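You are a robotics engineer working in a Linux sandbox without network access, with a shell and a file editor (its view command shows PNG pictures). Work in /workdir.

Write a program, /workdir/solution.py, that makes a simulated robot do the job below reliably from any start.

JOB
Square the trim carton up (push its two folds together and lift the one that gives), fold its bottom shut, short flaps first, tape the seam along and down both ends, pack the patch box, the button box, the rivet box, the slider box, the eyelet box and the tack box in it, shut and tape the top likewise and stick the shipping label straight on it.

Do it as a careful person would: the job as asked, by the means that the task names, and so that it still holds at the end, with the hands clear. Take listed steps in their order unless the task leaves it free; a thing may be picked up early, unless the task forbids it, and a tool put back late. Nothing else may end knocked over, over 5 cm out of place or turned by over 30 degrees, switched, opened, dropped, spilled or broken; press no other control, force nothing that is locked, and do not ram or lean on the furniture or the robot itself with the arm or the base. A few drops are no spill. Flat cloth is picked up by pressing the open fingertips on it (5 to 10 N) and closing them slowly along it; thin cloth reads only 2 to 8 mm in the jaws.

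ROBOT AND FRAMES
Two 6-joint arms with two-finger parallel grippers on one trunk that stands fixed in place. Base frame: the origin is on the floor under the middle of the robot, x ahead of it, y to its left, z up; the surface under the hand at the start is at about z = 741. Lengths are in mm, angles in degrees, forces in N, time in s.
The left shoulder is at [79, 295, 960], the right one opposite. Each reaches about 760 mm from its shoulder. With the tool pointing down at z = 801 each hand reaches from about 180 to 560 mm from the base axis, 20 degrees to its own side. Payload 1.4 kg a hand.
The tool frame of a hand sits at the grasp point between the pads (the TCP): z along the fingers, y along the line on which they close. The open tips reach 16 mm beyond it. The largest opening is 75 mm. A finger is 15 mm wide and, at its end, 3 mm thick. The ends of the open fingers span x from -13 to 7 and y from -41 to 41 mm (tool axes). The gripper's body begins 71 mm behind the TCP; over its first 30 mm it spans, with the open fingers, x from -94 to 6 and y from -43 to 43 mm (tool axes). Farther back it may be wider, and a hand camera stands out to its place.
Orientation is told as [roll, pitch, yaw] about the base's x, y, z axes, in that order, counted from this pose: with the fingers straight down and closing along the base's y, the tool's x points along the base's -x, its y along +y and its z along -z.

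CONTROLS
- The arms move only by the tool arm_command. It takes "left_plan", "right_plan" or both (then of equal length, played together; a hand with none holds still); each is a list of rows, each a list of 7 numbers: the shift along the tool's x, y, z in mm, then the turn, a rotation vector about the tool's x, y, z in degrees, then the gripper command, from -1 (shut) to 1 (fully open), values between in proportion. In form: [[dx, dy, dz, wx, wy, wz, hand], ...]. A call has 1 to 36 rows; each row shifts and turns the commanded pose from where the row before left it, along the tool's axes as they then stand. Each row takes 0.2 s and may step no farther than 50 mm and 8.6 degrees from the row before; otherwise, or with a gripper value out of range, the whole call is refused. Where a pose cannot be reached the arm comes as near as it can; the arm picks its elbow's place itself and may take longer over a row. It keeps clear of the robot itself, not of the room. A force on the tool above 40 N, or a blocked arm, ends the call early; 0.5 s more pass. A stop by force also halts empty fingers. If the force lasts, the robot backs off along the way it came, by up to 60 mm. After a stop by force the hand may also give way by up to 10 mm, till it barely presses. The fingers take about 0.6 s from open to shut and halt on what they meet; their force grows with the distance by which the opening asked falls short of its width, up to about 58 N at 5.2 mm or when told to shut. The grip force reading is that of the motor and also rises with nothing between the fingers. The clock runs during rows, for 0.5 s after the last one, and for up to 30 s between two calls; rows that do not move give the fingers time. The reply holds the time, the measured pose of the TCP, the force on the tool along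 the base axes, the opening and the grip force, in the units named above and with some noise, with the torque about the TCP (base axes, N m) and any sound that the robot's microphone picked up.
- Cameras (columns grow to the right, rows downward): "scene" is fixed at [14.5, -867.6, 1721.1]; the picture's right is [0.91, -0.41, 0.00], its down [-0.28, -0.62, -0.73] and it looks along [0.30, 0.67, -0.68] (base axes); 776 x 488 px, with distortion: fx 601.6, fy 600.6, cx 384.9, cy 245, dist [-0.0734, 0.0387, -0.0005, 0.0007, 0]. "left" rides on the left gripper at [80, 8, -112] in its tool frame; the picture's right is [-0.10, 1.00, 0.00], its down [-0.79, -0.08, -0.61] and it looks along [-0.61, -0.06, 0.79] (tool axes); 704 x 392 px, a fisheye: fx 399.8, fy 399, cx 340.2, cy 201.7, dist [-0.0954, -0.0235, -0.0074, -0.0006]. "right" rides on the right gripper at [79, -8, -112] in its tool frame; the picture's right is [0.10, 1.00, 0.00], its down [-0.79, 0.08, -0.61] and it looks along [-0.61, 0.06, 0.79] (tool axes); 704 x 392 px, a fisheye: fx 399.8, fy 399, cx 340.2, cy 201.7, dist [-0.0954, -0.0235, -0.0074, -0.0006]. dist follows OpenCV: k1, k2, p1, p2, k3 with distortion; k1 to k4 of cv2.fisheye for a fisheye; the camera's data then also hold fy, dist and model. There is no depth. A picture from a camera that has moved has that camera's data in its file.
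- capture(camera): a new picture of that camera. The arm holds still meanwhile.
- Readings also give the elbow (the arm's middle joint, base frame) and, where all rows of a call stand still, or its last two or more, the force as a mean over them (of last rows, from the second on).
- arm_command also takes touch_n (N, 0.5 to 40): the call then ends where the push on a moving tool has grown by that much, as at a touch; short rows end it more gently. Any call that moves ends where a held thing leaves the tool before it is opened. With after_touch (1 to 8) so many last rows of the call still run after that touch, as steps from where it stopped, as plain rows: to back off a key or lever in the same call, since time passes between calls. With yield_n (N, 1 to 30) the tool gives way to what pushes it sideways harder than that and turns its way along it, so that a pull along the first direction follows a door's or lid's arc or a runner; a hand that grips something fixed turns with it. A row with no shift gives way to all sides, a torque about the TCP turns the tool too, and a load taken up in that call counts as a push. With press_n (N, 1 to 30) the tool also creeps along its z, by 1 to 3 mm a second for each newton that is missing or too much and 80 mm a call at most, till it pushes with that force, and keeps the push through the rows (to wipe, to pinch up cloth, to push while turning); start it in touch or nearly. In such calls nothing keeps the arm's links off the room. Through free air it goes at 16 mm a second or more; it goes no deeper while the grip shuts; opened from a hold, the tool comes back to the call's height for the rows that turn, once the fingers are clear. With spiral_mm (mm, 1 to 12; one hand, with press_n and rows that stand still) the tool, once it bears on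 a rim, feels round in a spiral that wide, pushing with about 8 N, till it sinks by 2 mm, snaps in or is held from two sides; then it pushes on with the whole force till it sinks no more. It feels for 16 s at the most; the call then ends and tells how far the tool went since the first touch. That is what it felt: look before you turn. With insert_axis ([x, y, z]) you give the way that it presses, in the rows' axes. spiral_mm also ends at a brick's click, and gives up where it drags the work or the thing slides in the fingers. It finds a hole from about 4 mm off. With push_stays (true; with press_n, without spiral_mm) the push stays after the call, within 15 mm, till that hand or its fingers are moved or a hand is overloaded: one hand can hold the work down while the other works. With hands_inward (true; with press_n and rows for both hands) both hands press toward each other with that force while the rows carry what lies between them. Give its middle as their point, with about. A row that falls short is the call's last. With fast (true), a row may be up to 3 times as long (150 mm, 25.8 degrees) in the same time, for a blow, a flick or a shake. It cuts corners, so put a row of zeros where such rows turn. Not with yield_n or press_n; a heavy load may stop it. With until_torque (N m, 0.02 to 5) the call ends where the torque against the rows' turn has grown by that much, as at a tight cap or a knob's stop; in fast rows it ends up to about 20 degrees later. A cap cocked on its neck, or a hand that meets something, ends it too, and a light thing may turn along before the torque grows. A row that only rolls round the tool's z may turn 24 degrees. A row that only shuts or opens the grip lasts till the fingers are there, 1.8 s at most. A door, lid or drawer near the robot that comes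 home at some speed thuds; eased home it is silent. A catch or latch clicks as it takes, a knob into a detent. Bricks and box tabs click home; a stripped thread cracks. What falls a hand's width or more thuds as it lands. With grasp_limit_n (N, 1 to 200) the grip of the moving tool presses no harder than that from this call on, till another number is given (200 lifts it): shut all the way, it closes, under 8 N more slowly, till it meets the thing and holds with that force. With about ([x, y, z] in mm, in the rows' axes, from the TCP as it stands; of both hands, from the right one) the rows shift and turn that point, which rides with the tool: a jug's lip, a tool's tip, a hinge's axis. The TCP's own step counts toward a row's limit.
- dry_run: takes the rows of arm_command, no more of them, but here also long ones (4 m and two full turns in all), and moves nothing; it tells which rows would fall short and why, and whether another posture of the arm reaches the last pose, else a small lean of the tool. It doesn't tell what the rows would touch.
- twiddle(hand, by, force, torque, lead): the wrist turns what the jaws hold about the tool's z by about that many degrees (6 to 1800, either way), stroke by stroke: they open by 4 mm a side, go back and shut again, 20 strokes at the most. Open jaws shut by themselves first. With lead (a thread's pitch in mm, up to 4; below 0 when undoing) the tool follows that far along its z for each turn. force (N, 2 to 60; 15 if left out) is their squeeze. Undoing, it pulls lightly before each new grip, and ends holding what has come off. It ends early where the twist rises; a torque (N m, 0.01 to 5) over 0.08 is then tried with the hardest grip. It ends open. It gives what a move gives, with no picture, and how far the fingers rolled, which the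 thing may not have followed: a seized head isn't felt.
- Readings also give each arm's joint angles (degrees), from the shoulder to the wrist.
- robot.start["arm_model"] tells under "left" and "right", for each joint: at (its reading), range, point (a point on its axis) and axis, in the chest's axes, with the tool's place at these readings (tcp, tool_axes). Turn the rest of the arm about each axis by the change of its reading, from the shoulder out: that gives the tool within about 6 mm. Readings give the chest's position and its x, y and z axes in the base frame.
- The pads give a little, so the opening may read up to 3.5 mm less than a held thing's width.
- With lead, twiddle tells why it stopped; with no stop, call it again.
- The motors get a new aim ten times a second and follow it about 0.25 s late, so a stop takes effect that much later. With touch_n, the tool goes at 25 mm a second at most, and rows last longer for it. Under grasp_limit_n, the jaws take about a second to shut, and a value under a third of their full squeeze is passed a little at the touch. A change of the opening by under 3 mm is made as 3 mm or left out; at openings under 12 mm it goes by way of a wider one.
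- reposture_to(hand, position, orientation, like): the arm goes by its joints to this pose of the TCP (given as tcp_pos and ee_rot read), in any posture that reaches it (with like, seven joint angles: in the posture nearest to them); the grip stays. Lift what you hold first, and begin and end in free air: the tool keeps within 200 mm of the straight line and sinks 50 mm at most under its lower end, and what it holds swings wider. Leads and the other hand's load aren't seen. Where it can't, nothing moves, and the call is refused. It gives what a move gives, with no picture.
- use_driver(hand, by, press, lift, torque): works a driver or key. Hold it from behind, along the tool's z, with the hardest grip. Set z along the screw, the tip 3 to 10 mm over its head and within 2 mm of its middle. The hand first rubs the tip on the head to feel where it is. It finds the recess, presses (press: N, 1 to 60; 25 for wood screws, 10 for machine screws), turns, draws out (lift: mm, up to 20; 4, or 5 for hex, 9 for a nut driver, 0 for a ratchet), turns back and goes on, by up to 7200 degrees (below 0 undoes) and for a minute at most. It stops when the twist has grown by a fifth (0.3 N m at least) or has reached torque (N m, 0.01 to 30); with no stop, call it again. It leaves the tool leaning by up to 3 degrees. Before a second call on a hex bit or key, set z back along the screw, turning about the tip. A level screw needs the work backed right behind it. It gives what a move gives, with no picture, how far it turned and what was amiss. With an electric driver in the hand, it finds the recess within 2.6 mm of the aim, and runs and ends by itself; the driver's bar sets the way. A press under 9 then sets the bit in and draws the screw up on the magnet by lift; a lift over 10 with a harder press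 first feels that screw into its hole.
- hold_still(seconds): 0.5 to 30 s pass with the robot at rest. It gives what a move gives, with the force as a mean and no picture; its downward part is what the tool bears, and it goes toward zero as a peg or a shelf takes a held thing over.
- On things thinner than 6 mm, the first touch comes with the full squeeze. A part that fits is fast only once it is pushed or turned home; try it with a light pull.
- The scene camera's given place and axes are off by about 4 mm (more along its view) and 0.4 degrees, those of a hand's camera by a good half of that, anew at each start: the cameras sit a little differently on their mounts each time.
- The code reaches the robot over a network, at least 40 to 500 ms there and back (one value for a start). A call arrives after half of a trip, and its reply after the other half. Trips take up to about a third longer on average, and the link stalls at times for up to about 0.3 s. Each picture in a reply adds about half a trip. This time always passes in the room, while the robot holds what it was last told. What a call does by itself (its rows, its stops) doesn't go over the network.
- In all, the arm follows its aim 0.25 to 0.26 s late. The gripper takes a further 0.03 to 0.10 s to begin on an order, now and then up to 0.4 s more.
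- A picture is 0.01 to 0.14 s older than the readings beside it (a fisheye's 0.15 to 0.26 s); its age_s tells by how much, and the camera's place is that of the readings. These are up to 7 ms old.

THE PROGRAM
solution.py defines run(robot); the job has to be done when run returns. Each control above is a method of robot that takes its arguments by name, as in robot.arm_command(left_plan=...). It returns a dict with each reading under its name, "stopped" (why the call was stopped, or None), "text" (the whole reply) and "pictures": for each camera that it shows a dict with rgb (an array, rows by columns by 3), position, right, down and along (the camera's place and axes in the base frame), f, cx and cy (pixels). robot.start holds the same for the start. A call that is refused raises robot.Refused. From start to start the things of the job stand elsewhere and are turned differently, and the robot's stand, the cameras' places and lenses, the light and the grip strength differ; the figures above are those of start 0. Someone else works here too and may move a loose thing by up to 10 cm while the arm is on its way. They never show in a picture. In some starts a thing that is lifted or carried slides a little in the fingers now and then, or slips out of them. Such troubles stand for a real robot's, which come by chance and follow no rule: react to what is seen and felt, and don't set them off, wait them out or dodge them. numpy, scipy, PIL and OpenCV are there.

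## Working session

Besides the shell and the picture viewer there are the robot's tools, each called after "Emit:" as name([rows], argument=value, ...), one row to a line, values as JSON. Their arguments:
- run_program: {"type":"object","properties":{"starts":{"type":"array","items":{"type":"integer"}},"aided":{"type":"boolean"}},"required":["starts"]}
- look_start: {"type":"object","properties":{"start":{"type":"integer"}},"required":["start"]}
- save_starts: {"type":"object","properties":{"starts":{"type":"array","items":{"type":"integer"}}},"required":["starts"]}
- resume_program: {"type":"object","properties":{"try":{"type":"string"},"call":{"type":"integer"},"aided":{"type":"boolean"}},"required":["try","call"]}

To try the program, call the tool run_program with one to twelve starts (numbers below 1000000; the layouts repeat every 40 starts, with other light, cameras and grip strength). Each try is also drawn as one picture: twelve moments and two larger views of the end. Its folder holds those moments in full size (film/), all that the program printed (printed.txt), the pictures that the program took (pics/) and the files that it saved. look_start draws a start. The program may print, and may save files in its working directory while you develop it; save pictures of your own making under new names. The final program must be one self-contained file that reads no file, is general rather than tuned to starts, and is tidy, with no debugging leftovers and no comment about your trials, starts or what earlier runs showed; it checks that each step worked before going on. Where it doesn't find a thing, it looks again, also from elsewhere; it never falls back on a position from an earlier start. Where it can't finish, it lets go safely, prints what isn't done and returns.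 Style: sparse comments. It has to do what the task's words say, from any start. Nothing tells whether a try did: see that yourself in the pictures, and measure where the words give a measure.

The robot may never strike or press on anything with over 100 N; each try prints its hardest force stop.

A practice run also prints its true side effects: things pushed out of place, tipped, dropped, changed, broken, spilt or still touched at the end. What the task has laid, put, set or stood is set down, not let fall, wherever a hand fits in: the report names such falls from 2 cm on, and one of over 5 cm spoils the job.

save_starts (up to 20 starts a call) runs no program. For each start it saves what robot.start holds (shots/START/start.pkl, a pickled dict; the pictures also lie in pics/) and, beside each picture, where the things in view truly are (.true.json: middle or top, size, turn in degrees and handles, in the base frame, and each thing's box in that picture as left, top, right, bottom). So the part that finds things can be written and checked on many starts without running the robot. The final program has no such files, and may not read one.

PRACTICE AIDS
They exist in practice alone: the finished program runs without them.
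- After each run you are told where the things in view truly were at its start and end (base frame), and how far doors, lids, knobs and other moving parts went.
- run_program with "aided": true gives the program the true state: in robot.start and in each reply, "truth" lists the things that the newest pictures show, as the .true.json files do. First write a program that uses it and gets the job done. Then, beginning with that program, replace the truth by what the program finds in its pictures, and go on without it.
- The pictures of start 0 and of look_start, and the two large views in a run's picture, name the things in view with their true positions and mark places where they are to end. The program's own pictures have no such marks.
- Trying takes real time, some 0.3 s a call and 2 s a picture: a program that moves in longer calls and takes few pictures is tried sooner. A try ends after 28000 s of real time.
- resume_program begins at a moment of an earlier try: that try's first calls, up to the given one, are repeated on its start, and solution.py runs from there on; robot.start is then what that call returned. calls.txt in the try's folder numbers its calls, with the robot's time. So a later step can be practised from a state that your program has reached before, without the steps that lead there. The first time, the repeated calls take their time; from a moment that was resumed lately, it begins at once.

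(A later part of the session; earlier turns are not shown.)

```bash
cd /workdir && sed -n '/def look_for/,/def squaring\|def square/p' src/f_job.py | head -130; cat src/z_run.py
```

```text
    def look_for(self, name, find, first, views=()):
        """Finds a thing in some pictures, or else in more that one hand and then the other takes of the table."""
        views = list(views)
        found = views and find(views)
        for s in (first, OTHER[first]):
            if not found:
                self.park(OTHER[s])
                for joints in SEARCH:
                    self.arms.travel(grip=OPEN, still=2, **{s: V(*joints)})
                    views.append(self.arms.picture(s))
                note("search %s" % name, keep=("search", views, name))
                found = find(views)
        if not found:
            raise Failed("the %s is not to be seen" % name)
        return found

    def expect(self, carton):
        self.carton = carton
        self.arms.room["carton"] = carton.panels()

    def watch(self, looks=1):
        """Looks at the carton from above and takes over where and how it stands."""
        views, fit = [], (0, None)
        for k, joints in enumerate(WATCH, 1):
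            if fit[0] < 0.19:
                self.arms.travel(grip=OPEN, still=2, left=joints, right=joints)
                views += [self.arms.picture(s) for s in SIDES]
                fit = fit_carton(views, self.carton, self.loose) if k >= looks else fit
        if fit[0] < 0.19:
            fit = max(fit, fit_carton(views, self.carton, self.loose, wide=True), key=lambda fit: fit[0])
        evident, carton = fit
        note("watch", keep=("carton", views, self.carton, self.loose), found=carton)
        if evident < 0.1:
            raise Failed("the carton is not to be seen")
        self.expect(carton)
        return carton

    def park(self, s):
        if np.abs(self.arms.aim(s) - PARK).max() > 5:
            self.arms.travel(**{s: PARK})

    def put_back(self, s):
        """Sets what a hand holds down where it was taken."""
        arms = self.arms
        for away in (V(15, 0, 70), V(45, 0, 30), V(-30, 0, 40)):
            with suppress(Failed):
                arms.go(step=15, **{s: (arms.pose(s)[0] + away, arms.pose(s)[1])})
            with suppress(Failed):
                arms.travel(speed=0.7, **{s: raised(self.taken_at[s], 45)})
                arms.release(s)
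                arms.go(step=12, **{s: raised(self.taken_at[s], 2)})
            if arms.holds[s] is None:
                return
        raise Failed("a held thing cannot be set down")

    def let_go(self):
        """Puts back what the hands hold, opens them and draws back those that are down among the things."""
        arms = self.arms
        if self.carton:
            self.expect(self.carton)
        for s in sorted(SIDES, key=lambda s: arms.holds[s] is not None):
            if arms.holds[s] is not None:
                self.put_back(s)
            arms.release(s)
            if arms.clearance({side: arms.aim(side) for side in SIDES}, [s]) < 15 or arms.point(s, TIP)[2] < TABLE + 90:
                with suppress(HeldBack):
                    arms.go(rows=3, **{s: (*arms.pose(s), max(arms.grip[s], opening(arms.width(s) + 15)))})
                with suppress(HeldBack):
                    arms.go(step=15, **{s: arms.first_in_reach(s, back(arms.pose(s), 55), raised(arms.pose(s), 55), arms.pose(s))})

    def recover(self):
        """After a mishap: frees the hands, and looks again at the carton and at what was being handled."""
        if self.handled in BOXES and self.carton.end[2] > 0.5:
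            self.lost_over_carton |= distance([V(*self.arms.pose("left")[0][:2], TABLE + 50)], [self.carton.body()]) < 10
        self.let_go()
        if "unknown" in self.arms.room:
            return
        self.watch(2 if self.loose else 1)
        if self.handled == GUN:
            self.look_for_gun()
        elif self.handled:
            self.look_for_box(self.handled)
        self.handled = None

    # ------------------------------------------------------------ squaring and moving the carton

    def squaring_room(self, carton, *without):


def steps(job):
    def shut(end):
        return [("fold the short %s flaps" % end, job.fold_short_flaps), ("fold the long %s flaps" % end, job.fold_long_flaps),
                ("tape the %s" % end, job.tape)]

    return [("look the table over", job.survey), ("make room for the carton", job.make_room), ("square the carton up", job.square_up),
            ("stand it bottom up", job.stand_on_its_top), ("get the tape gun ready", job.ready_gun), *shut("bottom"),
            ("turn the carton over", job.turn_over), *(("pack the %s" % name, partial(job.pack, name)) for name in BOXES), *shut("top"),
            ("put the tape gun back", job.return_gun), ("lay the label on", job.lay_label), ("press the label down", job.press_label)]


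def carry_out(job, step, tries=10):
    """Returns what went wrong last, if the step did not work in the end."""
    trouble = None
    for _ in range(tries):
        try:
            if trouble:
                job.recover()
            step()
            return None
        except Exception as error:
            trouble = str(error)
            note("TROUBLE", error=error)
    return trouble


def run(robot):
    job = Job(robot)
    todo = steps(job)
    for k, (what, step) in enumerate(todo):
        trouble = carry_out(job, step)
        if trouble:
            with suppress(Failed, robot.Refused):
                job.let_go()
                job.arms.travel(left=WATCH[0], right=WATCH[0], grip=OPEN)
            print("Could not %s: %s." % (what, trouble))
            print("Not done: %s." % ", ".join(what for what, _ in todo[k:]))
            return
    print("The carton is packed, taped and labelled.")
```

```bash
cd /workdir && grep -E "^ *(KEY )?#(10[4-9]|1[1-9][0-9]|20[0-9]) " runs/122_start212/log.txt | cut -c1-170 | head -50; grep -E "^ *(KEY )?#(7[5-9]|[89][0-9]|10[0-9]|11[0-2]) " runs/122_start217/log.txt | cut -c1-170; python3 tmp/vc.py box 122:212:180 122:217:089; export OMP_NUM_THREADS=1; S=12 python3 mk.py t1.py 2>&1 | tail -12
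```

```text
#104 slider box 312,421,749 15 h30 e 2,-1,-6 0.0 tilt 0 sup 28,97,51
#104 shift eyelet box left (0, 1, 42, -15, np.float64(8.0)) from [613.5 -13.5] to [450. 300.]
#106 eyelet box 622,-12,748 101 h28 e -3,-7,-7 1.6 tilt 1 sup 22,45,67
#106 tack box 630,65,755 42 h28 e 4,-4,0 1.1 tilt 1 sup 21,75,68
#110 eyelet box 629,-16,745 99 h28 e -7,-13,-10 -0.2 tilt 1 sup 23,36,60
#110 TROUBLE the eyelet box lies otherwise than planned for make_room:2248>clear_work_area:2242>shift_one:2220>pick:2080>grasp:2068
#115 watch C 470,-170,747 yaw 7 up 0,-100,0 sh 2 fl 0,0,0,0|0,0,0,0 e 1,-1,-1 0.2 sh 0 fl 0,0,0,0 sup 34,0,75
#115 shift eyelet box right (0, 1, 35, 0, np.float64(0.0)) from [628.9 -16.3] to [430. 220.]
#118 eyelet box 617,-14,752 100 h28 e -3,-2,-3 0.7 tilt 1 sup 28,53,57
#118 tack box 624,60,755 40 h28 e -5,-3,0 -0.8 tilt 1 sup 22,89,48
#122 eyelet box 626,-10,750 99 h28 e 0,-11,-5 -0.2 tilt 1 sup 23,34,53
#122 TROUBLE the eyelet box lies otherwise than planned for make_room:2248>clear_work_area:2242>shift_one:2220>pick:2080>grasp:2068
#127 watch C 472,-170,747 yaw 7 up 0,-100,0 sh 2 fl 0,0,0,0|0,0,0,0 e 2,-2,-1 0.2 sh 0 fl 0,0,0,0 sup 35,0,76
#127 shift tack box left (0, 1, 42, 0, np.float64(0.0)) from [623.6  59.6] to [450. 300.]
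#130 tack box 623,63,751 41 h28 e -2,0,-4 -0.1 tilt 1 sup 22,56,57
#130 eyelet box 611,-11,755 105 h28 e 1,4,0 5.6 tilt 1 sup 15,42,47
#134 tack box 619,60,750 45 h28 e -8,0,-5 3.7 tilt 1 sup 20,52,45
#137 grasped tack box (0, 1, 42, 0, np.float64(0.0)) w 54.7
#143 tack box 452,300,750 134 h28 e -1,-1,-4 1.0 tilt 0 sup 29,55,55
#143 flat carton from 472,-170,747 7 room -29,-42 to 370,-110,747 0 room 22,0
#146 drag 0.1 lag [-1.2  0.6  0. ] [-0.5  0.7  0. ]
#147 drag 0.3 lag [-2.7  1.8  0. ] [-1.9  1.9  0. ]
#148 drag 0.6 lag [-3.3  2.6  0. ] [-3.1  2.6  0. ]
#149 drag 0.8 lag [-3.3  2.9  0. ] [-3.7  2.9  0. ]
#150 drag 0.9 lag [-3.2  3.1  0. ] [-3.9  3.1  0. ]
#151 drag 1.0 lag [-3.1  3.3  0. ] [-4.2  3.3  0. ]
#152 drag 1.0 lag [-3.   3.4  0. ] [-4.4  3.4  0. ]
#156 watch C 369,-111,747 yaw 3 up 0,-100,0 sh 2 fl 0,0,0,0|0,0,0,0 e 2,-2,-1 -0.4 sh 0 fl 0,0,0,0 sup 36,0,66
#156 flat carton from 369,-111,747 3 room 16,-6 to 370,-110,747 0 room 22,0
#156 shift eyelet box left (1, -1, 42, 15, np.float64(15.5)) from [611.2 -11.1] to [530. 300.]
#159 eyelet box 612,-17,750 99 h28 e -6,4,-5 -0.1 tilt 1 sup 25,74,65
#159 TROUBLE the eyelet box lies otherwise than planned for make_room:2250>clear_work_area:2242>free:2237>free:2233>shift_one:2220>pick:2080>grasp:2068
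#164 watch C 370,-110,747 yaw 4 up 0,-100,0 sh 2 fl 0,0,0,0|0,0,0,0 e 3,-1,-1 -0.2 sh 0 fl 0,0,0,0 sup 37,0,64
#164 shift eyelet box left (1, -1, 42, 30, np.float64(15.5)) from [612.4 -17.2] to [550. 300.]
#167 eyelet box 614,-12,751 101 h28 e -1,1,-4 1.9 tilt 1 sup 22,69,67
#171 eyelet box 614,-24,748 99 h28 e -13,3,-7 -0.3 tilt 1 sup 25,64,53
#174 grasped eyelet box (1, -1, 42, 30, np.float64(15.5)) w 40.6
#180 eyelet box NONE sup 30,3,52 30,3,52
#180 TROUBLE the eyelet box is not where it was make_room:2248>clear_work_area:2242>shift_one:2223>leave_box:2090>see_box:2032
#185 watch C 370,-110,747 yaw 4 up 0,-100,0 sh 2 fl 0,0,0,0|0,0,0,0 e 3,-1,-1 -0.1 sh 0 fl 0,0,0,0 sup 37,0,64
#200 search eyelet box
#200 eyelet box found 550,302,755 101 h28 e -3,3,1 -0.8 tilt 0 sup 25,23,258
#200 flat carton from 370,-110,747 4 room 22,-12 to 370,-110,747 0 room 22,0
#203 drag 0.1 lag [0.1 0.4 0. ] [0.1 0.4 0. ]
#204 drag 0.3 lag [0.3 0.7 0. ] [0.2 0.7 0. ]
#205 drag 0.6 lag [0.5 1.1 0. ] [0.2 1.1 0. ]
#206 drag 0.8 lag [0.9 1.5 0. ] [0.2 1.5 0. ]
#207 drag 0.9 lag [1.5 1.9 0. ] [0.  1.8 0. ]
#208 drag 1.0 lag [1.9 2.  0. ] [-0.1  2.   0. ]
#209 drag 1.0 lag [2.4 2.1 0. ] [-0.2  2.1  0. ]
#76 tack box 680,178,751 161 h28 e 0,3,-3 -0.8 tilt 0 sup 29,87,54
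#80 tack box 684,178,749 162 h28 e -4,2,-5 -0.1 tilt 0 sup 29,81,52
#83 grasped tack box (1, -1, 35, 0, np.float64(0.0)) w 39.4
#89 tack box NONE sup 12,-2,54 12,-2,54
#89 TROUBLE the tack box is not where it was make_room:2248>clear_work_area:2242>shift_one:2223>leave_box:2090>see_box:2032
#94 watch C 462,-180,747 yaw -32 up 0,-100,0 sh 2 fl 0,0,0,0|0,0,0,0 e -1,-5,-2 0.4 sh 0 fl 0,0,0,0 sup 39,0,77
#109 search tack box
#109 tack box found 488,422,755 -179 h28 e -1,2,1 0.2 tilt 0 sup 23,44,185
#109 flat carton from 462,-180,747 -32 room -99,0 to 400,-95,747 0 room 21,0
#112 drag 0.1 lag [1.2 1.6 0. ] [0.5 2.1 0. ]
! #288 r:load-carton6=-11
! #289 r:load-carton6=-12 r:load-carton7=-12
! #290 r:load-carton7=-12
! #291 r:load-carton7=-12
! #293 r:load-carton7=-12
! #294 r:load-carton6=-9
! #295 r:load-carton6=-12 r:load-carton5=-10
! #296 r:load-carton6=-12
! #297 r:load-carton6=-9
! #306 r:load-carton1=-9
! #307 r:load-carton1=-11
```

View /workdir/tmp/m.png

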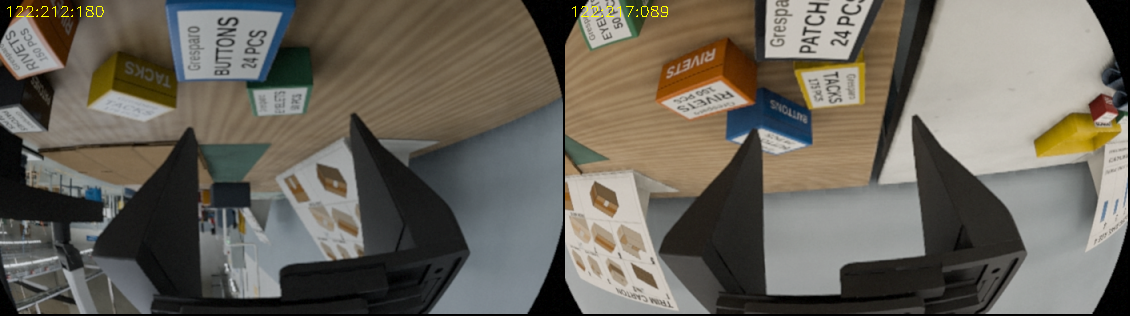

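```bash
cd /workdir && export OMP_NUM_THREADS=1; ./allmock.sh "12 24" && ./report.sh "12 24"; cat allmock.sh report.sh | head -20; S=3 NOMOCK=1 python3 mk.py t1.py; grep -c low_way solution.py
```

```text
-- 12: TypeError: not enough arguments for format string carry_out>tape>put_gun> sh6 355,-110,747 0 room 22,0 
-- 24: TypeError: not enough arguments for format string carry_out>tape>put_gun> sh5 355,-110,747 0 room 22,0 
#!/bin/bash
# allmock.sh "starts"
for s in $1; do echo $s; done | xargs -P 2 -I{} sh -c 'V=1 DRY=1 S={} OMP_NUM_THREADS=1 OPENBLAS_NUM_THREADS=1 python3 mk.py t1.py > tmp/mock_{}.txt 2>&1'
#!/bin/bash
for s in $1; do f=tmp/mock_$s.txt; echo "-- $s: $(grep -E 'mock ok|Failed|Error' $f | tail -1 | sed 's/, [0-9]* s.*//') $(grep -E ', in [a-z_]+$' $f | sed 's/.*in //' | tail -n +4 | tr '\n' '>') sh$(grep -c ' shift ' $f) $(grep 'flat carton' $f | tail -1 | sed 's/.*to //') $(grep '^!' $f | sed -E 's/[^ ]*(load-carton|arm-carton7|cam-carton5)[^ ]*//g' | grep -E "=(-[0-9]+|[0-${2:-3}])( |$)" | grep -v -E "${3:-zzz}" | head -3 | cut -c2-50 | tr '\n' ' ')"; done
2
```

```bash
cd /workdir && export OMP_NUM_THREADS=1; sed -i 's|note("low way %s" % (way and I(way\[4\]\[0\])))|note("low way %d" % len(way))|' src/g_tape.py; ./allmock.sh "12 24" && ./report.sh "12 24"; grep "low way" tmp/mock_12.txt;  S=3 NOMOCK=1 python3 mk.py t1.py; grep -c low_way solution.py
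```

```text
-- 12: mock ok  sh6 355,-110,747 0 room 22,0 
-- 24: mock ok  sh6 355,-110,747 0 room 22,0 
#185 low way 10
#312 low way 0
#599 low way 0
#623 low way 10
2
```

Emit:
run_program(starts=[212,221,222,223,224,225,226,227,228,229], aided=true)

```text
start 212: the program ran to its end; ended at 1473 s after 778 calls; force stops 0; side effects: none; picture: runs/123_start212/film.png
truly, at the start (base frame, mm): trim carton middle [459.0, -84.0, 743.0], turned -83.0 degrees; patch box middle [545.0, 222.0, 758.0], turned -107.0 degrees; trim carton inside top [415.0, -89.0, 829.0], turned -83.0 degrees; button box middle [434.0, 199.0, 757.0], turned 160.0 degrees; rivet box middle [348.0, 204.0, 755.0], turned 75.0 degrees; slider box middle [401.0, 287.0, 755.0], turned -178.0 degrees; eyelet box middle [615.0, -11.0, 755.0], turned 99.0 degrees; tack box middle [625.0, 65.0, 755.0], turned -139.0 degrees; shipping label middle [498.0, -456.0, 815.0], turned -94.0 degrees; trim carton left bottom flap middle [365.0, -60.0, 750.0], turned to 0.0 degrees (shut 90.0, open 0.0); trim carton front bottom flap middle [366.0, -95.0, 743.0], turned to 0.0 degrees (shut 90.0, open 0.0); trim carton left wall middle [455.0, -49.0, 750.0], turned to 2.0 degrees (shut 90.0, open 0.0); trim carton back bottom flap middle [387.0, -264.0, 753.0], turned to 0.0 degrees (shut 90.0, open 0.0); trim carton right bottom flap middle [395.0, -298.0, 746.0], turned to -0.0 degrees (shut 90.0, open 0.0); trim carton back wall middle [480.0, -252.0, 753.0], turned to 178.0 degrees (shut 90.0, open 0.0); trim carton left top flap middle [544.0, -38.0, 750.0], turned to 0.0 degrees (shut 90.0, open 0.0)
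truly, at the end (base frame, mm): trim carton middle [511.0, -13.0, 793.0], turned -101.0 degrees; shipping label middle [383.0, 7.0, 846.0], turned -12.0 degrees; trim carton right top flap middle [408.0, -76.0, 835.0], turned to 96.2 degrees (shut 90.0, open 0.0); trim carton back top flap middle [382.0, 7.0, 844.0], turned to 90.3 degrees (shut 90.0, open 0.0); trim carton right wall middle [401.0, -118.0, 793.0], turned to 87.7 degrees (shut 90.0, open 0.0); trim carton left top flap middle [442.0, 78.0, 836.0], turned to 95.9 degrees (shut 90.0, open 0.0); trim carton front top flap middle [468.0, -4.0, 844.0], turned to 90.3 degrees (shut 90.0, open 0.0); trim carton back wall middle [339.0, 15.0, 793.0], turned to 92.3 degrees (shut 90.0, open 0.0); trim carton left wall middle [449.0, 121.0, 793.0], turned to 87.7 degrees (shut 90.0, open 0.0); trim carton front bottom flap middle [468.0, -4.0, 743.0], turned to 90.0 degrees (shut 90.0, open 0.0)
truly, parts that move: trim carton left bottom flap turns from 90 (shut) to 0 (open) degrees: 0 at the start, 0 to 169.7 on the way, 94.9 at the end; trim carton front bottom flap turns from 90 (shut) to 0 (open) degrees: 0 at the start, -1 to 90.5 on the way, 90 at the end; trim carton left wall turns from 90 (shut) to 0 (open) degrees: 2 at the start, 2 to 135 on the way, 87.7 at the end; trim carton back bottom flap turns from 90 (shut) to 0 (open) degrees: 0 at the start, -2.4 to 90.4 on the way, 90 at the end; trim carton right bottom flap turns from 90 (shut) to 0 (open) degrees: -0 at the start, -0 to 159.7 on the way, 93.1 at the end; trim carton back wall turns from 90 (shut) to 0 (open) degrees: 178 at the start, 45 to 178 on the way, 92.3 at the end; trim carton left top flap turns from 90 (shut) to 0 (open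) degrees: 0 at the start, 0 to 165.6 on the way, 95.9 at the end; trim carton front top flap turns from 90 (shut) to 0 (open) degrees: 0 at the start, 0 to 90.4 on the way, 90.3 at the end

start 221: the program ran to its end; ended at 1451 s after 768 calls; force stops 0; side effects: none; picture: runs/123_start221/film.png
truly, at the start (base frame, mm): trim carton middle [407.0, -54.0, 743.0], turned -78.0 degrees; patch box middle [707.0, 342.0, 758.0], turned 56.0 degrees; trim carton inside top [363.0, -63.0, 829.0], turned -78.0 degrees; button box middle [399.0, 181.0, 757.0], turned -58.0 degrees; rivet box middle [512.0, 215.0, 755.0], turned -110.0 degrees; slider box middle [602.0, 207.0, 755.0], turned -64.0 degrees; eyelet box middle [695.0, -37.0, 754.0], turned 0.0 degrees; tack box middle [362.0, 320.0, 754.0], turned 60.0 degrees; shipping label middle [588.0, -416.0, 815.0], turned -83.0 degrees; trim carton left bottom flap middle [312.0, -38.0, 750.0], turned to 0.0 degrees (shut 90.0, open 0.0); trim carton front bottom flap middle [315.0, -73.0, 743.0], turned to 0.0 degrees (shut 90.0, open 0.0); trim carton left wall middle [400.0, -19.0, 750.0], turned to 2.0 degrees (shut 90.0, open 0.0); trim carton back bottom flap middle [350.0, -239.0, 753.0], turned to 0.0 degrees (shut 90.0, open 0.0); trim carton back wall middle [442.0, -220.0, 753.0], turned to 178.0 degrees (shut 90.0, open 0.0); trim carton right bottom flap middle [361.0, -273.0, 746.0], turned to -0.0 degrees (shut 90.0, open 0.0); trim carton left top flap middle [487.0, -1.0, 750.0], turned to 0.0 degrees (shut 90.0, open 0.0)
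truly, at the end (base frame, mm): trim carton middle [502.0, -17.0, 793.0], turned -105.0 degrees; shipping label middle [372.0, 14.0, 846.0], turned -14.0 degrees; trim carton right top flap middle [396.0, -74.0, 835.0], turned to 96.7 degrees (shut 90.0, open 0.0); trim carton back top flap middle [374.0, 10.0, 844.0], turned to 90.3 degrees (shut 90.0, open 0.0); trim carton left top flap middle [439.0, 78.0, 837.0], turned to 94.5 degrees (shut 90.0, open 0.0); trim carton right wall middle [386.0, -116.0, 793.0], turned to 87.7 degrees (shut 90.0, open 0.0); trim carton back wall middle [333.0, 21.0, 793.0], turned to 92.3 degrees (shut 90.0, open 0.0); trim carton front top flap middle [460.0, -6.0, 844.0], turned to 90.3 degrees (shut 90.0, open 0.0); trim carton left wall middle [448.0, 120.0, 793.0], turned to 87.7 degrees (shut 90.0, open 0.0); trim carton front bottom flap middle [460.0, -6.0, 743.0], turned to 90.0 degrees (shut 90.0, open 0.0)
truly, parts that move: trim carton left bottom flap turns from 90 (shut) to 0 (open) degrees: 0 at the start, 0 to 163.4 on the way, 90.9 at the end; trim carton front bottom flap turns from 90 (shut) to 0 (open) degrees: 0 at the start, -0.5 to 90.4 on the way, 90 at the end; trim carton left wall turns from 90 (shut) to 0 (open) degrees: 2 at the start, 2 to 135 on the way, 87.7 at the end; trim carton back bottom flap turns from 90 (shut) to 0 (open) degrees: 0 at the start, 0 to 90.5 on the way, 90 at the end; trim carton back wall turns from 90 (shut) to 0 (open) degrees: 178 at the start, 45 to 178 on the way, 92.3 at the end; trim carton right bottom flap turns from 90 (shut) to 0 (open) degrees: -0 at the start, -0 to 160.1 on the way, 93.1 at the end; trim carton left top flap turns from 90 (shut) to 0 (open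) degrees: 0 at the start, 0 to 164.1 on the way, 94.5 at the end; trim carton front top flap turns from 90 (shut) to 0 (open) degrees: 0 at the start, -0.1 to 90.4 on the way, 90.3 at the end

start 222: the program ran to its end; ended at 1439 s after 745 calls; force stops 2, the hardest at 46 N; side effects: none; picture: runs/123_start222/film.png
truly, at the start (base frame, mm): trim carton middle [351.0, 40.0, 743.0], turned -108.0 degrees; patch box middle [509.0, 376.0, 758.0], turned -151.0 degrees; trim carton inside top [309.0, 54.0, 829.0], turned -108.0 degrees; button box middle [219.0, 426.0, 757.0], turned -101.0 degrees; rivet box middle [273.0, 282.0, 755.0], turned -153.0 degrees; slider box middle [375.0, 470.0, 755.0], turned 63.0 degrees; eyelet box middle [475.0, 259.0, 754.0], turned -130.0 degrees; tack box middle [391.0, 335.0, 754.0], turned -129.0 degrees; shipping label middle [442.0, -306.0, 815.0], turned -90.0 degrees; trim carton front bottom flap middle [262.0, 69.0, 743.0], turned to 0.0 degrees (shut 90.0, open 0.0); trim carton left bottom flap middle [276.0, 101.0, 750.0], turned to 0.0 degrees (shut 90.0, open 0.0); trim carton left wall middle [362.0, 74.0, 750.0], turned to 2.0 degrees (shut 90.0, open 0.0); trim carton back bottom flap middle [210.0, -93.0, 753.0], turned to 0.0 degrees (shut 90.0, open 0.0); trim carton back wall middle [299.0, -122.0, 753.0], turned to 178.0 degrees (shut 90.0, open 0.0); trim carton right bottom flap middle [203.0, -128.0, 746.0], turned to -0.0 degrees (shut 90.0, open 0.0); trim carton right wall middle [288.0, -155.0, 746.0], turned to 2.0 degrees (shut 90.0, open 0.0)
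truly, at the end (base frame, mm): trim carton middle [502.0, -18.0, 793.0], turned -105.0 degrees; shipping label middle [374.0, 12.0, 846.0], turned -15.0 degrees; trim carton right top flap middle [395.0, -74.0, 835.0], turned to 97.4 degrees (shut 90.0, open 0.0); trim carton back top flap middle [375.0, 10.0, 844.0], turned to 90.3 degrees (shut 90.0, open 0.0); trim carton right wall middle [386.0, -116.0, 793.0], turned to 87.7 degrees (shut 90.0, open 0.0); trim carton left top flap middle [440.0, 77.0, 837.0], turned to 93.9 degrees (shut 90.0, open 0.0); trim carton back wall middle [333.0, 21.0, 793.0], turned to 92.3 degrees (shut 90.0, open 0.0); trim carton front top flap middle [461.0, -7.0, 844.0], turned to 90.2 degrees (shut 90.0, open 0.0); trim carton left wall middle [449.0, 119.0, 793.0], turned to 87.7 degrees (shut 90.0, open 0.0); label feeder middle [503.0, -306.0, 777.0], turned -90.0 degrees
truly, parts that move: trim carton front bottom flap turns from 90 (shut) to 0 (open) degrees: 0 at the start, -1.1 to 90.4 on the way, 90 at the end; trim carton left bottom flap turns from 90 (shut) to 0 (open) degrees: 0 at the start, 0 to 160.3 on the way, 89.7 at the end; trim carton left wall turns from 90 (shut) to 0 (open) degrees: 2 at the start, 2 to 135 on the way, 87.7 at the end; trim carton back bottom flap turns from 90 (shut) to 0 (open) degrees: 0 at the start, -0.9 to 90.5 on the way, 90 at the end; trim carton back wall turns from 90 (shut) to 0 (open) degrees: 178 at the start, 45 to 178 on the way, 92.3 at the end; trim carton right bottom flap turns from 90 (shut) to 0 (open) degrees: -0 at the start, -0 to 161.5 on the way, 94.3 at the end; trim carton right wall turns from 90 (shut) to 0 (open) degrees: 2 at the start, 2 to 135 on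 the way, 87.7 at the end; trim carton back top flap turns from 90 (shut) to 0 (open) degrees: 0 at the start, -1.1 to 90.5 on the way, 90.3 at the end

start 223: the program ran to its end; ended at 1403 s after 722 calls; force stops 0; side effects: none; picture: runs/123_start223/film.png
truly, at the start (base frame, mm): trim carton middle [460.0, -61.0, 743.0], turned -72.0 degrees; patch box middle [503.0, 221.0, 758.0], turned -41.0 degrees; trim carton inside top [418.0, -74.0, 829.0], turned -72.0 degrees; button box middle [357.0, 200.0, 757.0], turned -105.0 degrees; rivet box middle [670.0, 300.0, 755.0], turned -25.0 degrees; slider box middle [331.0, 340.0, 755.0], turned 25.0 degrees; eyelet box middle [462.0, 351.0, 754.0], turned -170.0 degrees; tack box middle [631.0, 195.0, 754.0], turned 17.0 degrees; shipping label middle [540.0, -406.0, 815.0], turned -89.0 degrees; trim carton left bottom flap middle [364.0, -55.0, 750.0], turned to 0.0 degrees (shut 90.0, open 0.0); trim carton front bottom flap middle [371.0, -89.0, 743.0], turned to 0.0 degrees (shut 90.0, open 0.0); trim carton left wall middle [449.0, -27.0, 750.0], turned to 2.0 degrees (shut 90.0, open 0.0); trim carton back bottom flap middle [422.0, -251.0, 753.0], turned to 0.0 degrees (shut 90.0, open 0.0); trim carton left top flap middle [535.0, 0.0, 750.0], turned to 0.0 degrees (shut 90.0, open 0.0); trim carton right bottom flap middle [437.0, -284.0, 746.0], turned to -0.0 degrees (shut 90.0, open 0.0); trim carton front top flap middle [549.0, -32.0, 743.0], turned to 0.0 degrees (shut 90.0, open 0.0)
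truly, at the end (base frame, mm): trim carton middle [502.0, -17.0, 793.0], turned -105.0 degrees; shipping label middle [371.0, 12.0, 846.0], turned -15.0 degrees; trim carton right top flap middle [396.0, -74.0, 836.0], turned to 96.0 degrees (shut 90.0, open 0.0); trim carton back top flap middle [375.0, 10.0, 844.0], turned to 90.3 degrees (shut 90.0, open 0.0); trim carton left top flap middle [439.0, 78.0, 837.0], turned to 94.6 degrees (shut 90.0, open 0.0); trim carton right wall middle [387.0, -116.0, 793.0], turned to 87.7 degrees (shut 90.0, open 0.0); trim carton back wall middle [333.0, 21.0, 793.0], turned to 92.3 degrees (shut 90.0, open 0.0); trim carton left wall middle [448.0, 120.0, 793.0], turned to 87.7 degrees (shut 90.0, open 0.0); trim carton front top flap middle [461.0, -6.0, 844.0], turned to 90.3 degrees (shut 90.0, open 0.0); trim carton front bottom flap middle [461.0, -6.0, 743.0], turned to 90.0 degrees (shut 90.0, open 0.0)
truly, parts that move: trim carton left bottom flap turns from 90 (shut) to 0 (open) degrees: 0 at the start, 0 to 164.7 on the way, 91.7 at the end; trim carton front bottom flap turns from 90 (shut) to 0 (open) degrees: 0 at the start, -1.4 to 90.4 on the way, 90 at the end; trim carton left wall turns from 90 (shut) to 0 (open) degrees: 2 at the start, 2 to 135 on the way, 87.7 at the end; trim carton back bottom flap turns from 90 (shut) to 0 (open) degrees: 0 at the start, 0 to 90.4 on the way, 90 at the end; trim carton left top flap turns from 90 (shut) to 0 (open) degrees: 0 at the start, 0 to 162.7 on the way, 94.6 at the end; trim carton right bottom flap turns from 90 (shut) to 0 (open) degrees: -0 at the start, -0 to 158.6 on the way, 92.7 at the end; trim carton front top flap turns from 90 (shut) to 0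 (open) degrees: 0 at the start, 0 to 90.4 on the way, 90.3 at the end; trim carton back wall turns from 90 (shut) to 0 (open) degrees: 178 at the start, 45 to 178 on the way, 92.3 at the end

start 224: the program ran to its end; ended at 1426 s after 758 calls; force stops 0; side effects: none; picture: runs/123_start224/film.png
truly, at the start (base frame, mm): trim carton middle [444.0, -103.0, 743.0], turned -91.0 degrees; patch box middle [391.0, 174.0, 758.0], turned -150.0 degrees; trim carton inside top [399.0, -103.0, 829.0], turned -91.0 degrees; button box middle [543.0, 339.0, 757.0], turned 177.0 degrees; rivet box middle [368.0, 309.0, 755.0], turned -6.0 degrees; slider box middle [553.0, 167.0, 755.0], turned 70.0 degrees; eyelet box middle [625.0, -3.0, 754.0], turned 176.0 degrees; tack box middle [638.0, -121.0, 754.0], turned 151.0 degrees; shipping label middle [486.0, -451.0, 815.0], turned -95.0 degrees; trim carton front bottom flap middle [350.0, -102.0, 743.0], turned to 0.0 degrees (shut 90.0, open 0.0); trim carton left bottom flap middle [354.0, -67.0, 750.0], turned to 0.0 degrees (shut 90.0, open 0.0); trim carton back bottom flap middle [348.0, -272.0, 753.0], turned to 0.0 degrees (shut 90.0, open 0.0); trim carton left wall middle [444.0, -68.0, 750.0], turned to 2.0 degrees (shut 90.0, open 0.0); trim carton right bottom flap middle [352.0, -307.0, 746.0], turned to -0.0 degrees (shut 90.0, open 0.0); trim carton back wall middle [442.0, -273.0, 753.0], turned to 178.0 degrees (shut 90.0, open 0.0); trim carton right wall middle [442.0, -308.0, 746.0], turned to 2.0 degrees (shut 90.0, open 0.0)
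truly, at the end (base frame, mm): trim carton middle [504.0, -18.0, 793.0], turned -105.0 degrees; shipping label middle [368.0, 1.0, 846.0], turned -15.0 degrees; trim carton right top flap middle [398.0, -75.0, 835.0], turned to 96.2 degrees (shut 90.0, open 0.0); trim carton back top flap middle [376.0, 9.0, 844.0], turned to 90.3 degrees (shut 90.0, open 0.0); trim carton left top flap middle [440.0, 77.0, 836.0], turned to 95.2 degrees (shut 90.0, open 0.0); trim carton right wall middle [388.0, -117.0, 793.0], turned to 87.7 degrees (shut 90.0, open 0.0); trim carton back wall middle [334.0, 20.0, 793.0], turned to 92.3 degrees (shut 90.0, open 0.0); trim carton front top flap middle [462.0, -7.0, 844.0], turned to 90.3 degrees (shut 90.0, open 0.0); trim carton left wall middle [449.0, 119.0, 793.0], turned to 87.7 degrees (shut 90.0, open 0.0); trim carton front bottom flap middle [462.0, -7.0, 743.0], turned to 90.0 degrees (shut 90.0, open 0.0)
truly, parts that move: trim carton front bottom flap turns from 90 (shut) to 0 (open) degrees: 0 at the start, -1.4 to 90.4 on the way, 90 at the end; trim carton left bottom flap turns from 90 (shut) to 0 (open) degrees: 0 at the start, 0 to 165.7 on the way, 92.3 at the end; trim carton back bottom flap turns from 90 (shut) to 0 (open) degrees: 0 at the start, -1.4 to 90.5 on the way, 90 at the end; trim carton left wall turns from 90 (shut) to 0 (open) degrees: 2 at the start, 2 to 135 on the way, 87.7 at the end; trim carton right bottom flap turns from 90 (shut) to 0 (open) degrees: -0 at the start, -0 to 161.6 on the way, 94.2 at the end; trim carton back wall turns from 90 (shut) to 0 (open) degrees: 178 at the start, 45 to 178 on the way, 92.3 at the end; trim carton right wall turns from 90 (shut) to 0 (open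) degrees: 2 at the start, 2 to 135 on the way, 87.7 at the end; trim carton left top flap turns from 90 (shut) to 0 (open) degrees: 0 at the start, 0 to 164.6 on the way, 95.2 at the end

start 225: the program ran to its end; ended at 2011 s after 919 calls; force stops 0; side effects: none; picture: runs/123_start225/film.png
truly, at the start (base frame, mm): trim carton middle [405.0, 69.0, 743.0], turned -64.0 degrees; patch box middle [658.0, 414.0, 758.0], turned -2.0 degrees; trim carton inside top [365.0, 50.0, 829.0], turned -64.0 degrees; button box middle [369.0, 289.0, 757.0], turned -88.0 degrees; rivet box middle [364.0, 493.0, 755.0], turned -153.0 degrees; slider box middle [489.0, 301.0, 755.0], turned -87.0 degrees; eyelet box middle [424.0, 394.0, 754.0], turned 47.0 degrees; tack box middle [283.0, 299.0, 754.0], turned -55.0 degrees; shipping label middle [547.0, -315.0, 815.0], turned -83.0 degrees; trim carton left bottom flap middle [309.0, 62.0, 750.0], turned to 0.0 degrees (shut 90.0, open 0.0); trim carton front bottom flap middle [321.0, 29.0, 743.0], turned to 0.0 degrees (shut 90.0, open 0.0); trim carton left wall middle [390.0, 101.0, 750.0], turned to 2.0 degrees (shut 90.0, open 0.0); trim carton back bottom flap middle [395.0, -124.0, 753.0], turned to 0.0 degrees (shut 90.0, open 0.0); trim carton back wall middle [479.0, -84.0, 753.0], turned to 178.0 degrees (shut 90.0, open 0.0); trim carton left top flap middle [471.0, 140.0, 750.0], turned to 0.0 degrees (shut 90.0, open 0.0); trim carton front top flap middle [490.0, 110.0, 743.0], turned to 0.0 degrees (shut 90.0, open 0.0)
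truly, at the end (base frame, mm): trim carton middle [506.0, -15.0, 793.0], turned -103.0 degrees; shipping label middle [375.0, 9.0, 846.0], turned -14.0 degrees; trim carton right top flap middle [401.0, -75.0, 836.0], turned to 96.0 degrees (shut 90.0, open 0.0); trim carton back top flap middle [377.0, 9.0, 844.0], turned to 90.3 degrees (shut 90.0, open 0.0); trim carton right wall middle [392.0, -117.0, 793.0], turned to 87.7 degrees (shut 90.0, open 0.0); trim carton left top flap middle [440.0, 78.0, 835.0], turned to 97.2 degrees (shut 90.0, open 0.0); trim carton back wall middle [335.0, 19.0, 793.0], turned to 92.3 degrees (shut 90.0, open 0.0); trim carton front top flap middle [464.0, -5.0, 844.0], turned to 90.3 degrees (shut 90.0, open 0.0); trim carton left wall middle [448.0, 120.0, 793.0], turned to 87.7 degrees (shut 90.0, open 0.0)
truly, parts that move: trim carton left bottom flap turns from 90 (shut) to 0 (open) degrees: 0 at the start, 0 to 165.8 on the way, 94.5 at the end; trim carton front bottom flap turns from 90 (shut) to 0 (open) degrees: 0 at the start, -0.6 to 90.5 on the way, 90 at the end; trim carton left wall turns from 90 (shut) to 0 (open) degrees: 2 at the start, 2 to 135 on the way, 87.7 at the end; trim carton back bottom flap turns from 90 (shut) to 0 (open) degrees: 0 at the start, 0 to 90.5 on the way, 90 at the end; trim carton back wall turns from 90 (shut) to 0 (open) degrees: 178 at the start, 45 to 178 on the way, 92.3 at the end; trim carton left top flap turns from 90 (shut) to 0 (open) degrees: 0 at the start, 0 to 164.3 on the way, 97.2 at the end; trim carton front top flap turns from 90 (shut) to 0 (open) degrees: 0 at the start, 0 to 90.4 on the way, 90.3 at the end; trim carton back top flap turns from 90 (shut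) to 0 (open) degrees: 0 at the start, -1 to 90.4 on the way, 90.3 at the end

start 226: the program ran to its end; ended at 1472 s after 741 calls; force stops 0; side effects: none; picture: runs/123_start226/film.png
truly, at the start (base frame, mm): trim carton middle [329.0, -57.0, 743.0], turned -92.0 degrees; patch box middle [499.0, 194.0, 758.0], turned -75.0 degrees; trim carton inside top [284.0, -55.0, 829.0], turned -92.0 degrees; button box middle [372.0, 200.0, 757.0], turned -105.0 degrees; rivet box middle [266.0, 307.0, 755.0], turned -115.0 degrees; slider box middle [270.0, 142.0, 756.0], turned -19.0 degrees; eyelet box middle [442.0, 280.0, 754.0], turned 96.0 degrees; tack box middle [556.0, -178.0, 755.0], turned -2.0 degrees; shipping label middle [568.0, -332.0, 815.0], turned -114.0 degrees; trim carton left wall middle [330.0, -22.0, 750.0], turned to 2.0 degrees (shut 90.0, open 0.0); trim carton front bottom flap middle [235.0, -54.0, 743.0], turned to 0.0 degrees (shut 90.0, open 0.0); trim carton back wall middle [322.0, -227.0, 753.0], turned to 178.0 degrees (shut 90.0, open 0.0); trim carton left bottom flap middle [240.0, -19.0, 750.0], turned to 0.0 degrees (shut 90.0, open 0.0); trim carton back bottom flap middle [228.0, -223.0, 753.0], turned to 0.0 degrees (shut 90.0, open 0.0); trim carton front top flap middle [423.0, -61.0, 743.0], turned to 0.0 degrees (shut 90.0, open 0.0); trim carton left top flap middle [420.0, -26.0, 750.0], turned to 0.0 degrees (shut 90.0, open 0.0)
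truly, at the end (base frame, mm): trim carton middle [508.0, -17.0, 793.0], turned -105.0 degrees; shipping label middle [380.0, 13.0, 846.0], turned -15.0 degrees; trim carton right top flap middle [402.0, -74.0, 836.0], turned to 95.8 degrees (shut 90.0, open 0.0); trim carton back top flap middle [380.0, 10.0, 844.0], turned to 90.3 degrees (shut 90.0, open 0.0); trim carton left top flap middle [445.0, 78.0, 837.0], turned to 93.7 degrees (shut 90.0, open 0.0); trim carton right wall middle [392.0, -116.0, 793.0], turned to 87.7 degrees (shut 90.0, open 0.0); trim carton back wall middle [338.0, 21.0, 793.0], turned to 92.3 degrees (shut 90.0, open 0.0); trim carton left wall middle [454.0, 120.0, 793.0], turned to 87.7 degrees (shut 90.0, open 0.0); trim carton front top flap middle [466.0, -6.0, 844.0], turned to 90.2 degrees (shut 90.0, open 0.0); trim carton front bottom flap middle [466.0, -6.0, 743.0], turned to 90.0 degrees (shut 90.0, open 0.0)
truly, parts that move: trim carton left wall turns from 90 (shut) to 0 (open) degrees: 2 at the start, 2 to 135 on the way, 87.7 at the end; trim carton front bottom flap turns from 90 (shut) to 0 (open) degrees: 0 at the start, -0.8 to 90.4 on the way, 90 at the end; trim carton back wall turns from 90 (shut) to 0 (open) degrees: 178 at the start, 45 to 178 on the way, 92.3 at the end; trim carton left bottom flap turns from 90 (shut) to 0 (open) degrees: 0 at the start, 0 to 162.6 on the way, 91.3 at the end; trim carton back bottom flap turns from 90 (shut) to 0 (open) degrees: 0 at the start, 0 to 90.4 on the way, 90 at the end; trim carton front top flap turns from 90 (shut) to 0 (open) degrees: 0 at the start, 0 to 90.4 on the way, 90.2 at the end; trim carton left top flap turns from 90 (shut) to 0 (open) degrees: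 0 at the start, 0 to 161.2 on the way, 93.7 at the end; trim carton back top flap turns from 90 (shut) to 0 (open) degrees: 0 at the start, -0.8 to 90.5 on the way, 90.3 at the end

start 227: the program ran to its end; ended at 1750 s after 725 calls; force stops 0; side effects: none; picture: runs/123_start227/film.png
truly, at the start (base frame, mm): trim carton middle [358.0, -94.0, 743.0], turned -97.0 degrees; patch box middle [630.0, 1.0, 759.0], turned -123.0 degrees; trim carton inside top [313.0, -89.0, 829.0], turned -97.0 degrees; button box middle [591.0, 176.0, 757.0], turned 175.0 degrees; rivet box middle [543.0, 350.0, 755.0], turned 138.0 degrees; slider box middle [363.0, 131.0, 755.0], turned 74.0 degrees; eyelet box middle [480.0, 169.0, 754.0], turned -88.0 degrees; tack box middle [634.0, -105.0, 754.0], turned -122.0 degrees; shipping label middle [522.0, -450.0, 815.0], turned -93.0 degrees; trim carton front bottom flap middle [264.0, -83.0, 743.0], turned to 0.0 degrees (shut 90.0, open 0.0); trim carton left wall middle [362.0, -59.0, 750.0], turned to 2.0 degrees (shut 90.0, open 0.0); trim carton left bottom flap middle [272.0, -48.0, 750.0], turned to 0.0 degrees (shut 90.0, open 0.0); trim carton back wall middle [338.0, -263.0, 753.0], turned to 178.0 degrees (shut 90.0, open 0.0); trim carton back bottom flap middle [245.0, -252.0, 753.0], turned to 0.0 degrees (shut 90.0, open 0.0); trim carton right wall middle [334.0, -298.0, 746.0], turned to 2.0 degrees (shut 90.0, open 0.0); trim carton right bottom flap middle [245.0, -287.0, 746.0], turned to -0.0 degrees (shut 90.0, open 0.0)
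truly, at the end (base frame, mm): trim carton middle [505.0, -16.0, 793.0], turned -103.0 degrees; shipping label middle [376.0, 12.0, 846.0], turned -13.0 degrees; trim carton right top flap middle [401.0, -76.0, 837.0], turned to 94.5 degrees (shut 90.0, open 0.0); trim carton back top flap middle [377.0, 7.0, 844.0], turned to 90.2 degrees (shut 90.0, open 0.0); trim carton left top flap middle [439.0, 77.0, 836.0], turned to 94.9 degrees (shut 90.0, open 0.0); trim carton right wall middle [393.0, -119.0, 793.0], turned to 87.7 degrees (shut 90.0, open 0.0); trim carton front top flap middle [463.0, -6.0, 844.0], turned to 90.3 degrees (shut 90.0, open 0.0); trim carton back wall middle [335.0, 16.0, 793.0], turned to 92.3 degrees (shut 90.0, open 0.0); trim carton left wall middle [447.0, 119.0, 793.0], turned to 87.7 degrees (shut 90.0, open 0.0); trim carton front bottom flap middle [463.0, -6.0, 743.0], turned to 90.0 degrees (shut 90.0, open 0.0)
truly, parts that move: trim carton front bottom flap turns from 90 (shut) to 0 (open) degrees: 0 at the start, -0.5 to 90.5 on the way, 90 at the end; trim carton left wall turns from 90 (shut) to 0 (open) degrees: 2 at the start, 2 to 135 on the way, 87.7 at the end; trim carton left bottom flap turns from 90 (shut) to 0 (open) degrees: 0 at the start, 0 to 163.1 on the way, 89.7 at the end; trim carton back wall turns from 90 (shut) to 0 (open) degrees: 178 at the start, 45 to 178 on the way, 92.3 at the end; trim carton back bottom flap turns from 90 (shut) to 0 (open) degrees: 0 at the start, 0 to 90.4 on the way, 90 at the end; trim carton right wall turns from 90 (shut) to 0 (open) degrees: 2 at the start, 2 to 135 on the way, 87.7 at the end; trim carton right bottom flap turns from 90 (shut) to 0 (open) degrees: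 -0 at the start, -0 to 160.3 on the way, 93.3 at the end; trim carton left top flap turns from 90 (shut) to 0 (open) degrees: 0 at the start, 0 to 161.3 on the way, 94.9 at the end

start 228: the program ran to its end; ended at 1428 s after 715 calls; force stops 0; side effects: none; picture: runs/123_start228/film.png
truly, at the start (base frame, mm): trim carton middle [425.0, -25.0, 743.0], turned -90.0 degrees; patch box middle [588.0, 268.0, 758.0], turned 47.0 degrees; trim carton inside top [380.0, -25.0, 829.0], turned -90.0 degrees; button box middle [306.0, 362.0, 757.0], turned -8.0 degrees; rivet box middle [419.0, 371.0, 755.0], turned 21.0 degrees; slider box middle [433.0, 172.0, 755.0], turned 129.0 degrees; eyelet box middle [612.0, 160.0, 754.0], turned 173.0 degrees; tack box middle [327.0, 160.0, 754.0], turned 177.0 degrees; shipping label middle [500.0, -415.0, 815.0], turned -90.0 degrees; trim carton front bottom flap middle [331.0, -25.0, 743.0], turned to 0.0 degrees (shut 90.0, open 0.0); trim carton left bottom flap middle [335.0, 10.0, 750.0], turned to 0.0 degrees (shut 90.0, open 0.0); trim carton back bottom flap middle [331.0, -195.0, 753.0], turned to 0.0 degrees (shut 90.0, open 0.0); trim carton left wall middle [425.0, 10.0, 750.0], turned to 2.0 degrees (shut 90.0, open 0.0); trim carton back wall middle [425.0, -195.0, 753.0], turned to 178.0 degrees (shut 90.0, open 0.0); trim carton left top flap middle [515.0, 10.0, 750.0], turned to 0.0 degrees (shut 90.0, open 0.0); trim carton front top flap middle [519.0, -25.0, 743.0], turned to 0.0 degrees (shut 90.0, open 0.0)
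truly, at the end (base frame, mm): trim carton middle [503.0, -19.0, 793.0], turned -105.0 degrees; shipping label middle [372.0, 8.0, 846.0], turned -16.0 degrees; trim carton right top flap middle [397.0, -76.0, 836.0], turned to 95.5 degrees (shut 90.0, open 0.0); trim carton back top flap middle [376.0, 8.0, 844.0], turned to 90.3 degrees (shut 90.0, open 0.0); trim carton left top flap middle [440.0, 76.0, 838.0], turned to 93.0 degrees (shut 90.0, open 0.0); trim carton right wall middle [388.0, -117.0, 793.0], turned to 87.7 degrees (shut 90.0, open 0.0); trim carton back wall middle [334.0, 19.0, 793.0], turned to 92.3 degrees (shut 90.0, open 0.0); trim carton front top flap middle [462.0, -8.0, 844.0], turned to 90.2 degrees (shut 90.0, open 0.0); trim carton left wall middle [449.0, 118.0, 793.0], turned to 87.7 degrees (shut 90.0, open 0.0)
truly, parts that move: trim carton front bottom flap turns from 90 (shut) to 0 (open) degrees: 0 at the start, -1.3 to 90.5 on the way, 90 at the end; trim carton left bottom flap turns from 90 (shut) to 0 (open) degrees: 0 at the start, 0 to 171.2 on the way, 96.2 at the end; trim carton back bottom flap turns from 90 (shut) to 0 (open) degrees: 0 at the start, 0 to 90.5 on the way, 90 at the end; trim carton left wall turns from 90 (shut) to 0 (open) degrees: 2 at the start, 2 to 135 on the way, 87.7 at the end; trim carton back wall turns from 90 (shut) to 0 (open) degrees: 178 at the start, 45 to 178 on the way, 92.3 at the end; trim carton left top flap turns from 90 (shut) to 0 (open) degrees: 0 at the start, 0 to 159.8 on the way, 93 at the end; trim carton front top flap turns from 90 (shut) to 0 (open) degrees: 0 at the start, 0 to 90.4 on the way, 90.2 at the end; trim carton back top flap turns from 90 (shut)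 to 0 (open) degrees: 0 at the start, -1.5 to 90.4 on the way, 90.3 at the end

start 229: the program ran to its end; ended at 1468 s after 722 calls; force stops 0; side effects: none; picture: runs/123_start229/film.png
truly, at the start (base frame, mm): trim carton middle [404.0, -153.0, 743.0], turned -57.0 degrees; patch box middle [639.0, 219.0, 758.0], turned 32.0 degrees; trim carton inside top [366.0, -177.0, 829.0], turned -57.0 degrees; button box middle [277.0, 50.0, 758.0], turned 147.0 degrees; rivet box middle [398.0, 147.0, 755.0], turned -39.0 degrees; slider box middle [400.0, 60.0, 755.0], turned -149.0 degrees; eyelet box middle [616.0, 110.0, 754.0], turned 171.0 degrees; tack box middle [440.0, 312.0, 754.0], turned 123.0 degrees; shipping label middle [643.0, -555.0, 815.0], turned -51.0 degrees; trim carton left bottom flap middle [309.0, -172.0, 750.0], turned to 0.0 degrees (shut 90.0, open 0.0); trim carton left wall middle [385.0, -124.0, 750.0], turned to 2.0 degrees (shut 90.0, open 0.0); trim carton front bottom flap middle [325.0, -204.0, 743.0], turned to 0.0 degrees (shut 90.0, open 0.0); trim carton left top flap middle [460.0, -75.0, 750.0], turned to 0.0 degrees (shut 90.0, open 0.0); trim carton front top flap middle [483.0, -102.0, 743.0], turned to 0.0 degrees (shut 90.0, open 0.0); trim carton back bottom flap middle [417.0, -347.0, 753.0], turned to 0.0 degrees (shut 90.0, open 0.0); trim carton back wall middle [496.0, -296.0, 753.0], turned to 178.0 degrees (shut 90.0, open 0.0)
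truly, at the end (base frame, mm): trim carton middle [507.0, -14.0, 793.0], turned -102.0 degrees; shipping label middle [368.0, -7.0, 846.0], turned -14.0 degrees; trim carton right top flap middle [404.0, -76.0, 836.0], turned to 95.8 degrees (shut 90.0, open 0.0); trim carton back top flap middle [378.0, 6.0, 844.0], turned to 90.3 degrees (shut 90.0, open 0.0); trim carton left top flap middle [439.0, 77.0, 837.0], turned to 93.8 degrees (shut 90.0, open 0.0); trim carton right wall middle [397.0, -119.0, 793.0], turned to 87.7 degrees (shut 90.0, open 0.0); trim carton back wall middle [336.0, 15.0, 793.0], turned to 92.3 degrees (shut 90.0, open 0.0); trim carton left wall middle [446.0, 120.0, 793.0], turned to 87.7 degrees (shut 90.0, open 0.0); trim carton front top flap middle [465.0, -5.0, 844.0], turned to 90.2 degrees (shut 90.0, open 0.0); trim carton left bottom flap middle [439.0, 77.0, 748.0], turned to 91.5 degrees (shut 90.0, open 0.0); trim carton front bottom flap middle [465.0, -5.0, 743.0], turned to 90.0 degrees (shut 90.0, open 0.0)
truly, parts that move: trim carton left bottom flap turns from 90 (shut) to 0 (open) degrees: 0 at the start, 0 to 162.5 on the way, 91.5 at the end; trim carton left wall turns from 90 (shut) to 0 (open) degrees: 2 at the start, 2 to 135 on the way, 87.7 at the end; trim carton front bottom flap turns from 90 (shut) to 0 (open) degrees: 0 at the start, -1 to 90.4 on the way, 90 at the end; trim carton left top flap turns from 90 (shut) to 0 (open) degrees: 0 at the start, 0 to 161 on the way, 93.8 at the end; trim carton front top flap turns from 90 (shut) to 0 (open) degrees: 0 at the start, 0 to 90.4 on the way, 90.2 at the end; trim carton back bottom flap turns from 90 (shut) to 0 (open) degrees: 0 at the start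, -0.1 to 90.5 on the way, 90 at the end; trim carton back wall turns from 90 (shut) to 0 (open) degrees: 178 at the start, 45 to 178 on the way, 92.3 at the end; trim carton back top flap turns from 90 (shut) to 0 (open) degrees: 0 at the start, -2.1 to 90.5 on the way, 90.3 at the end
```

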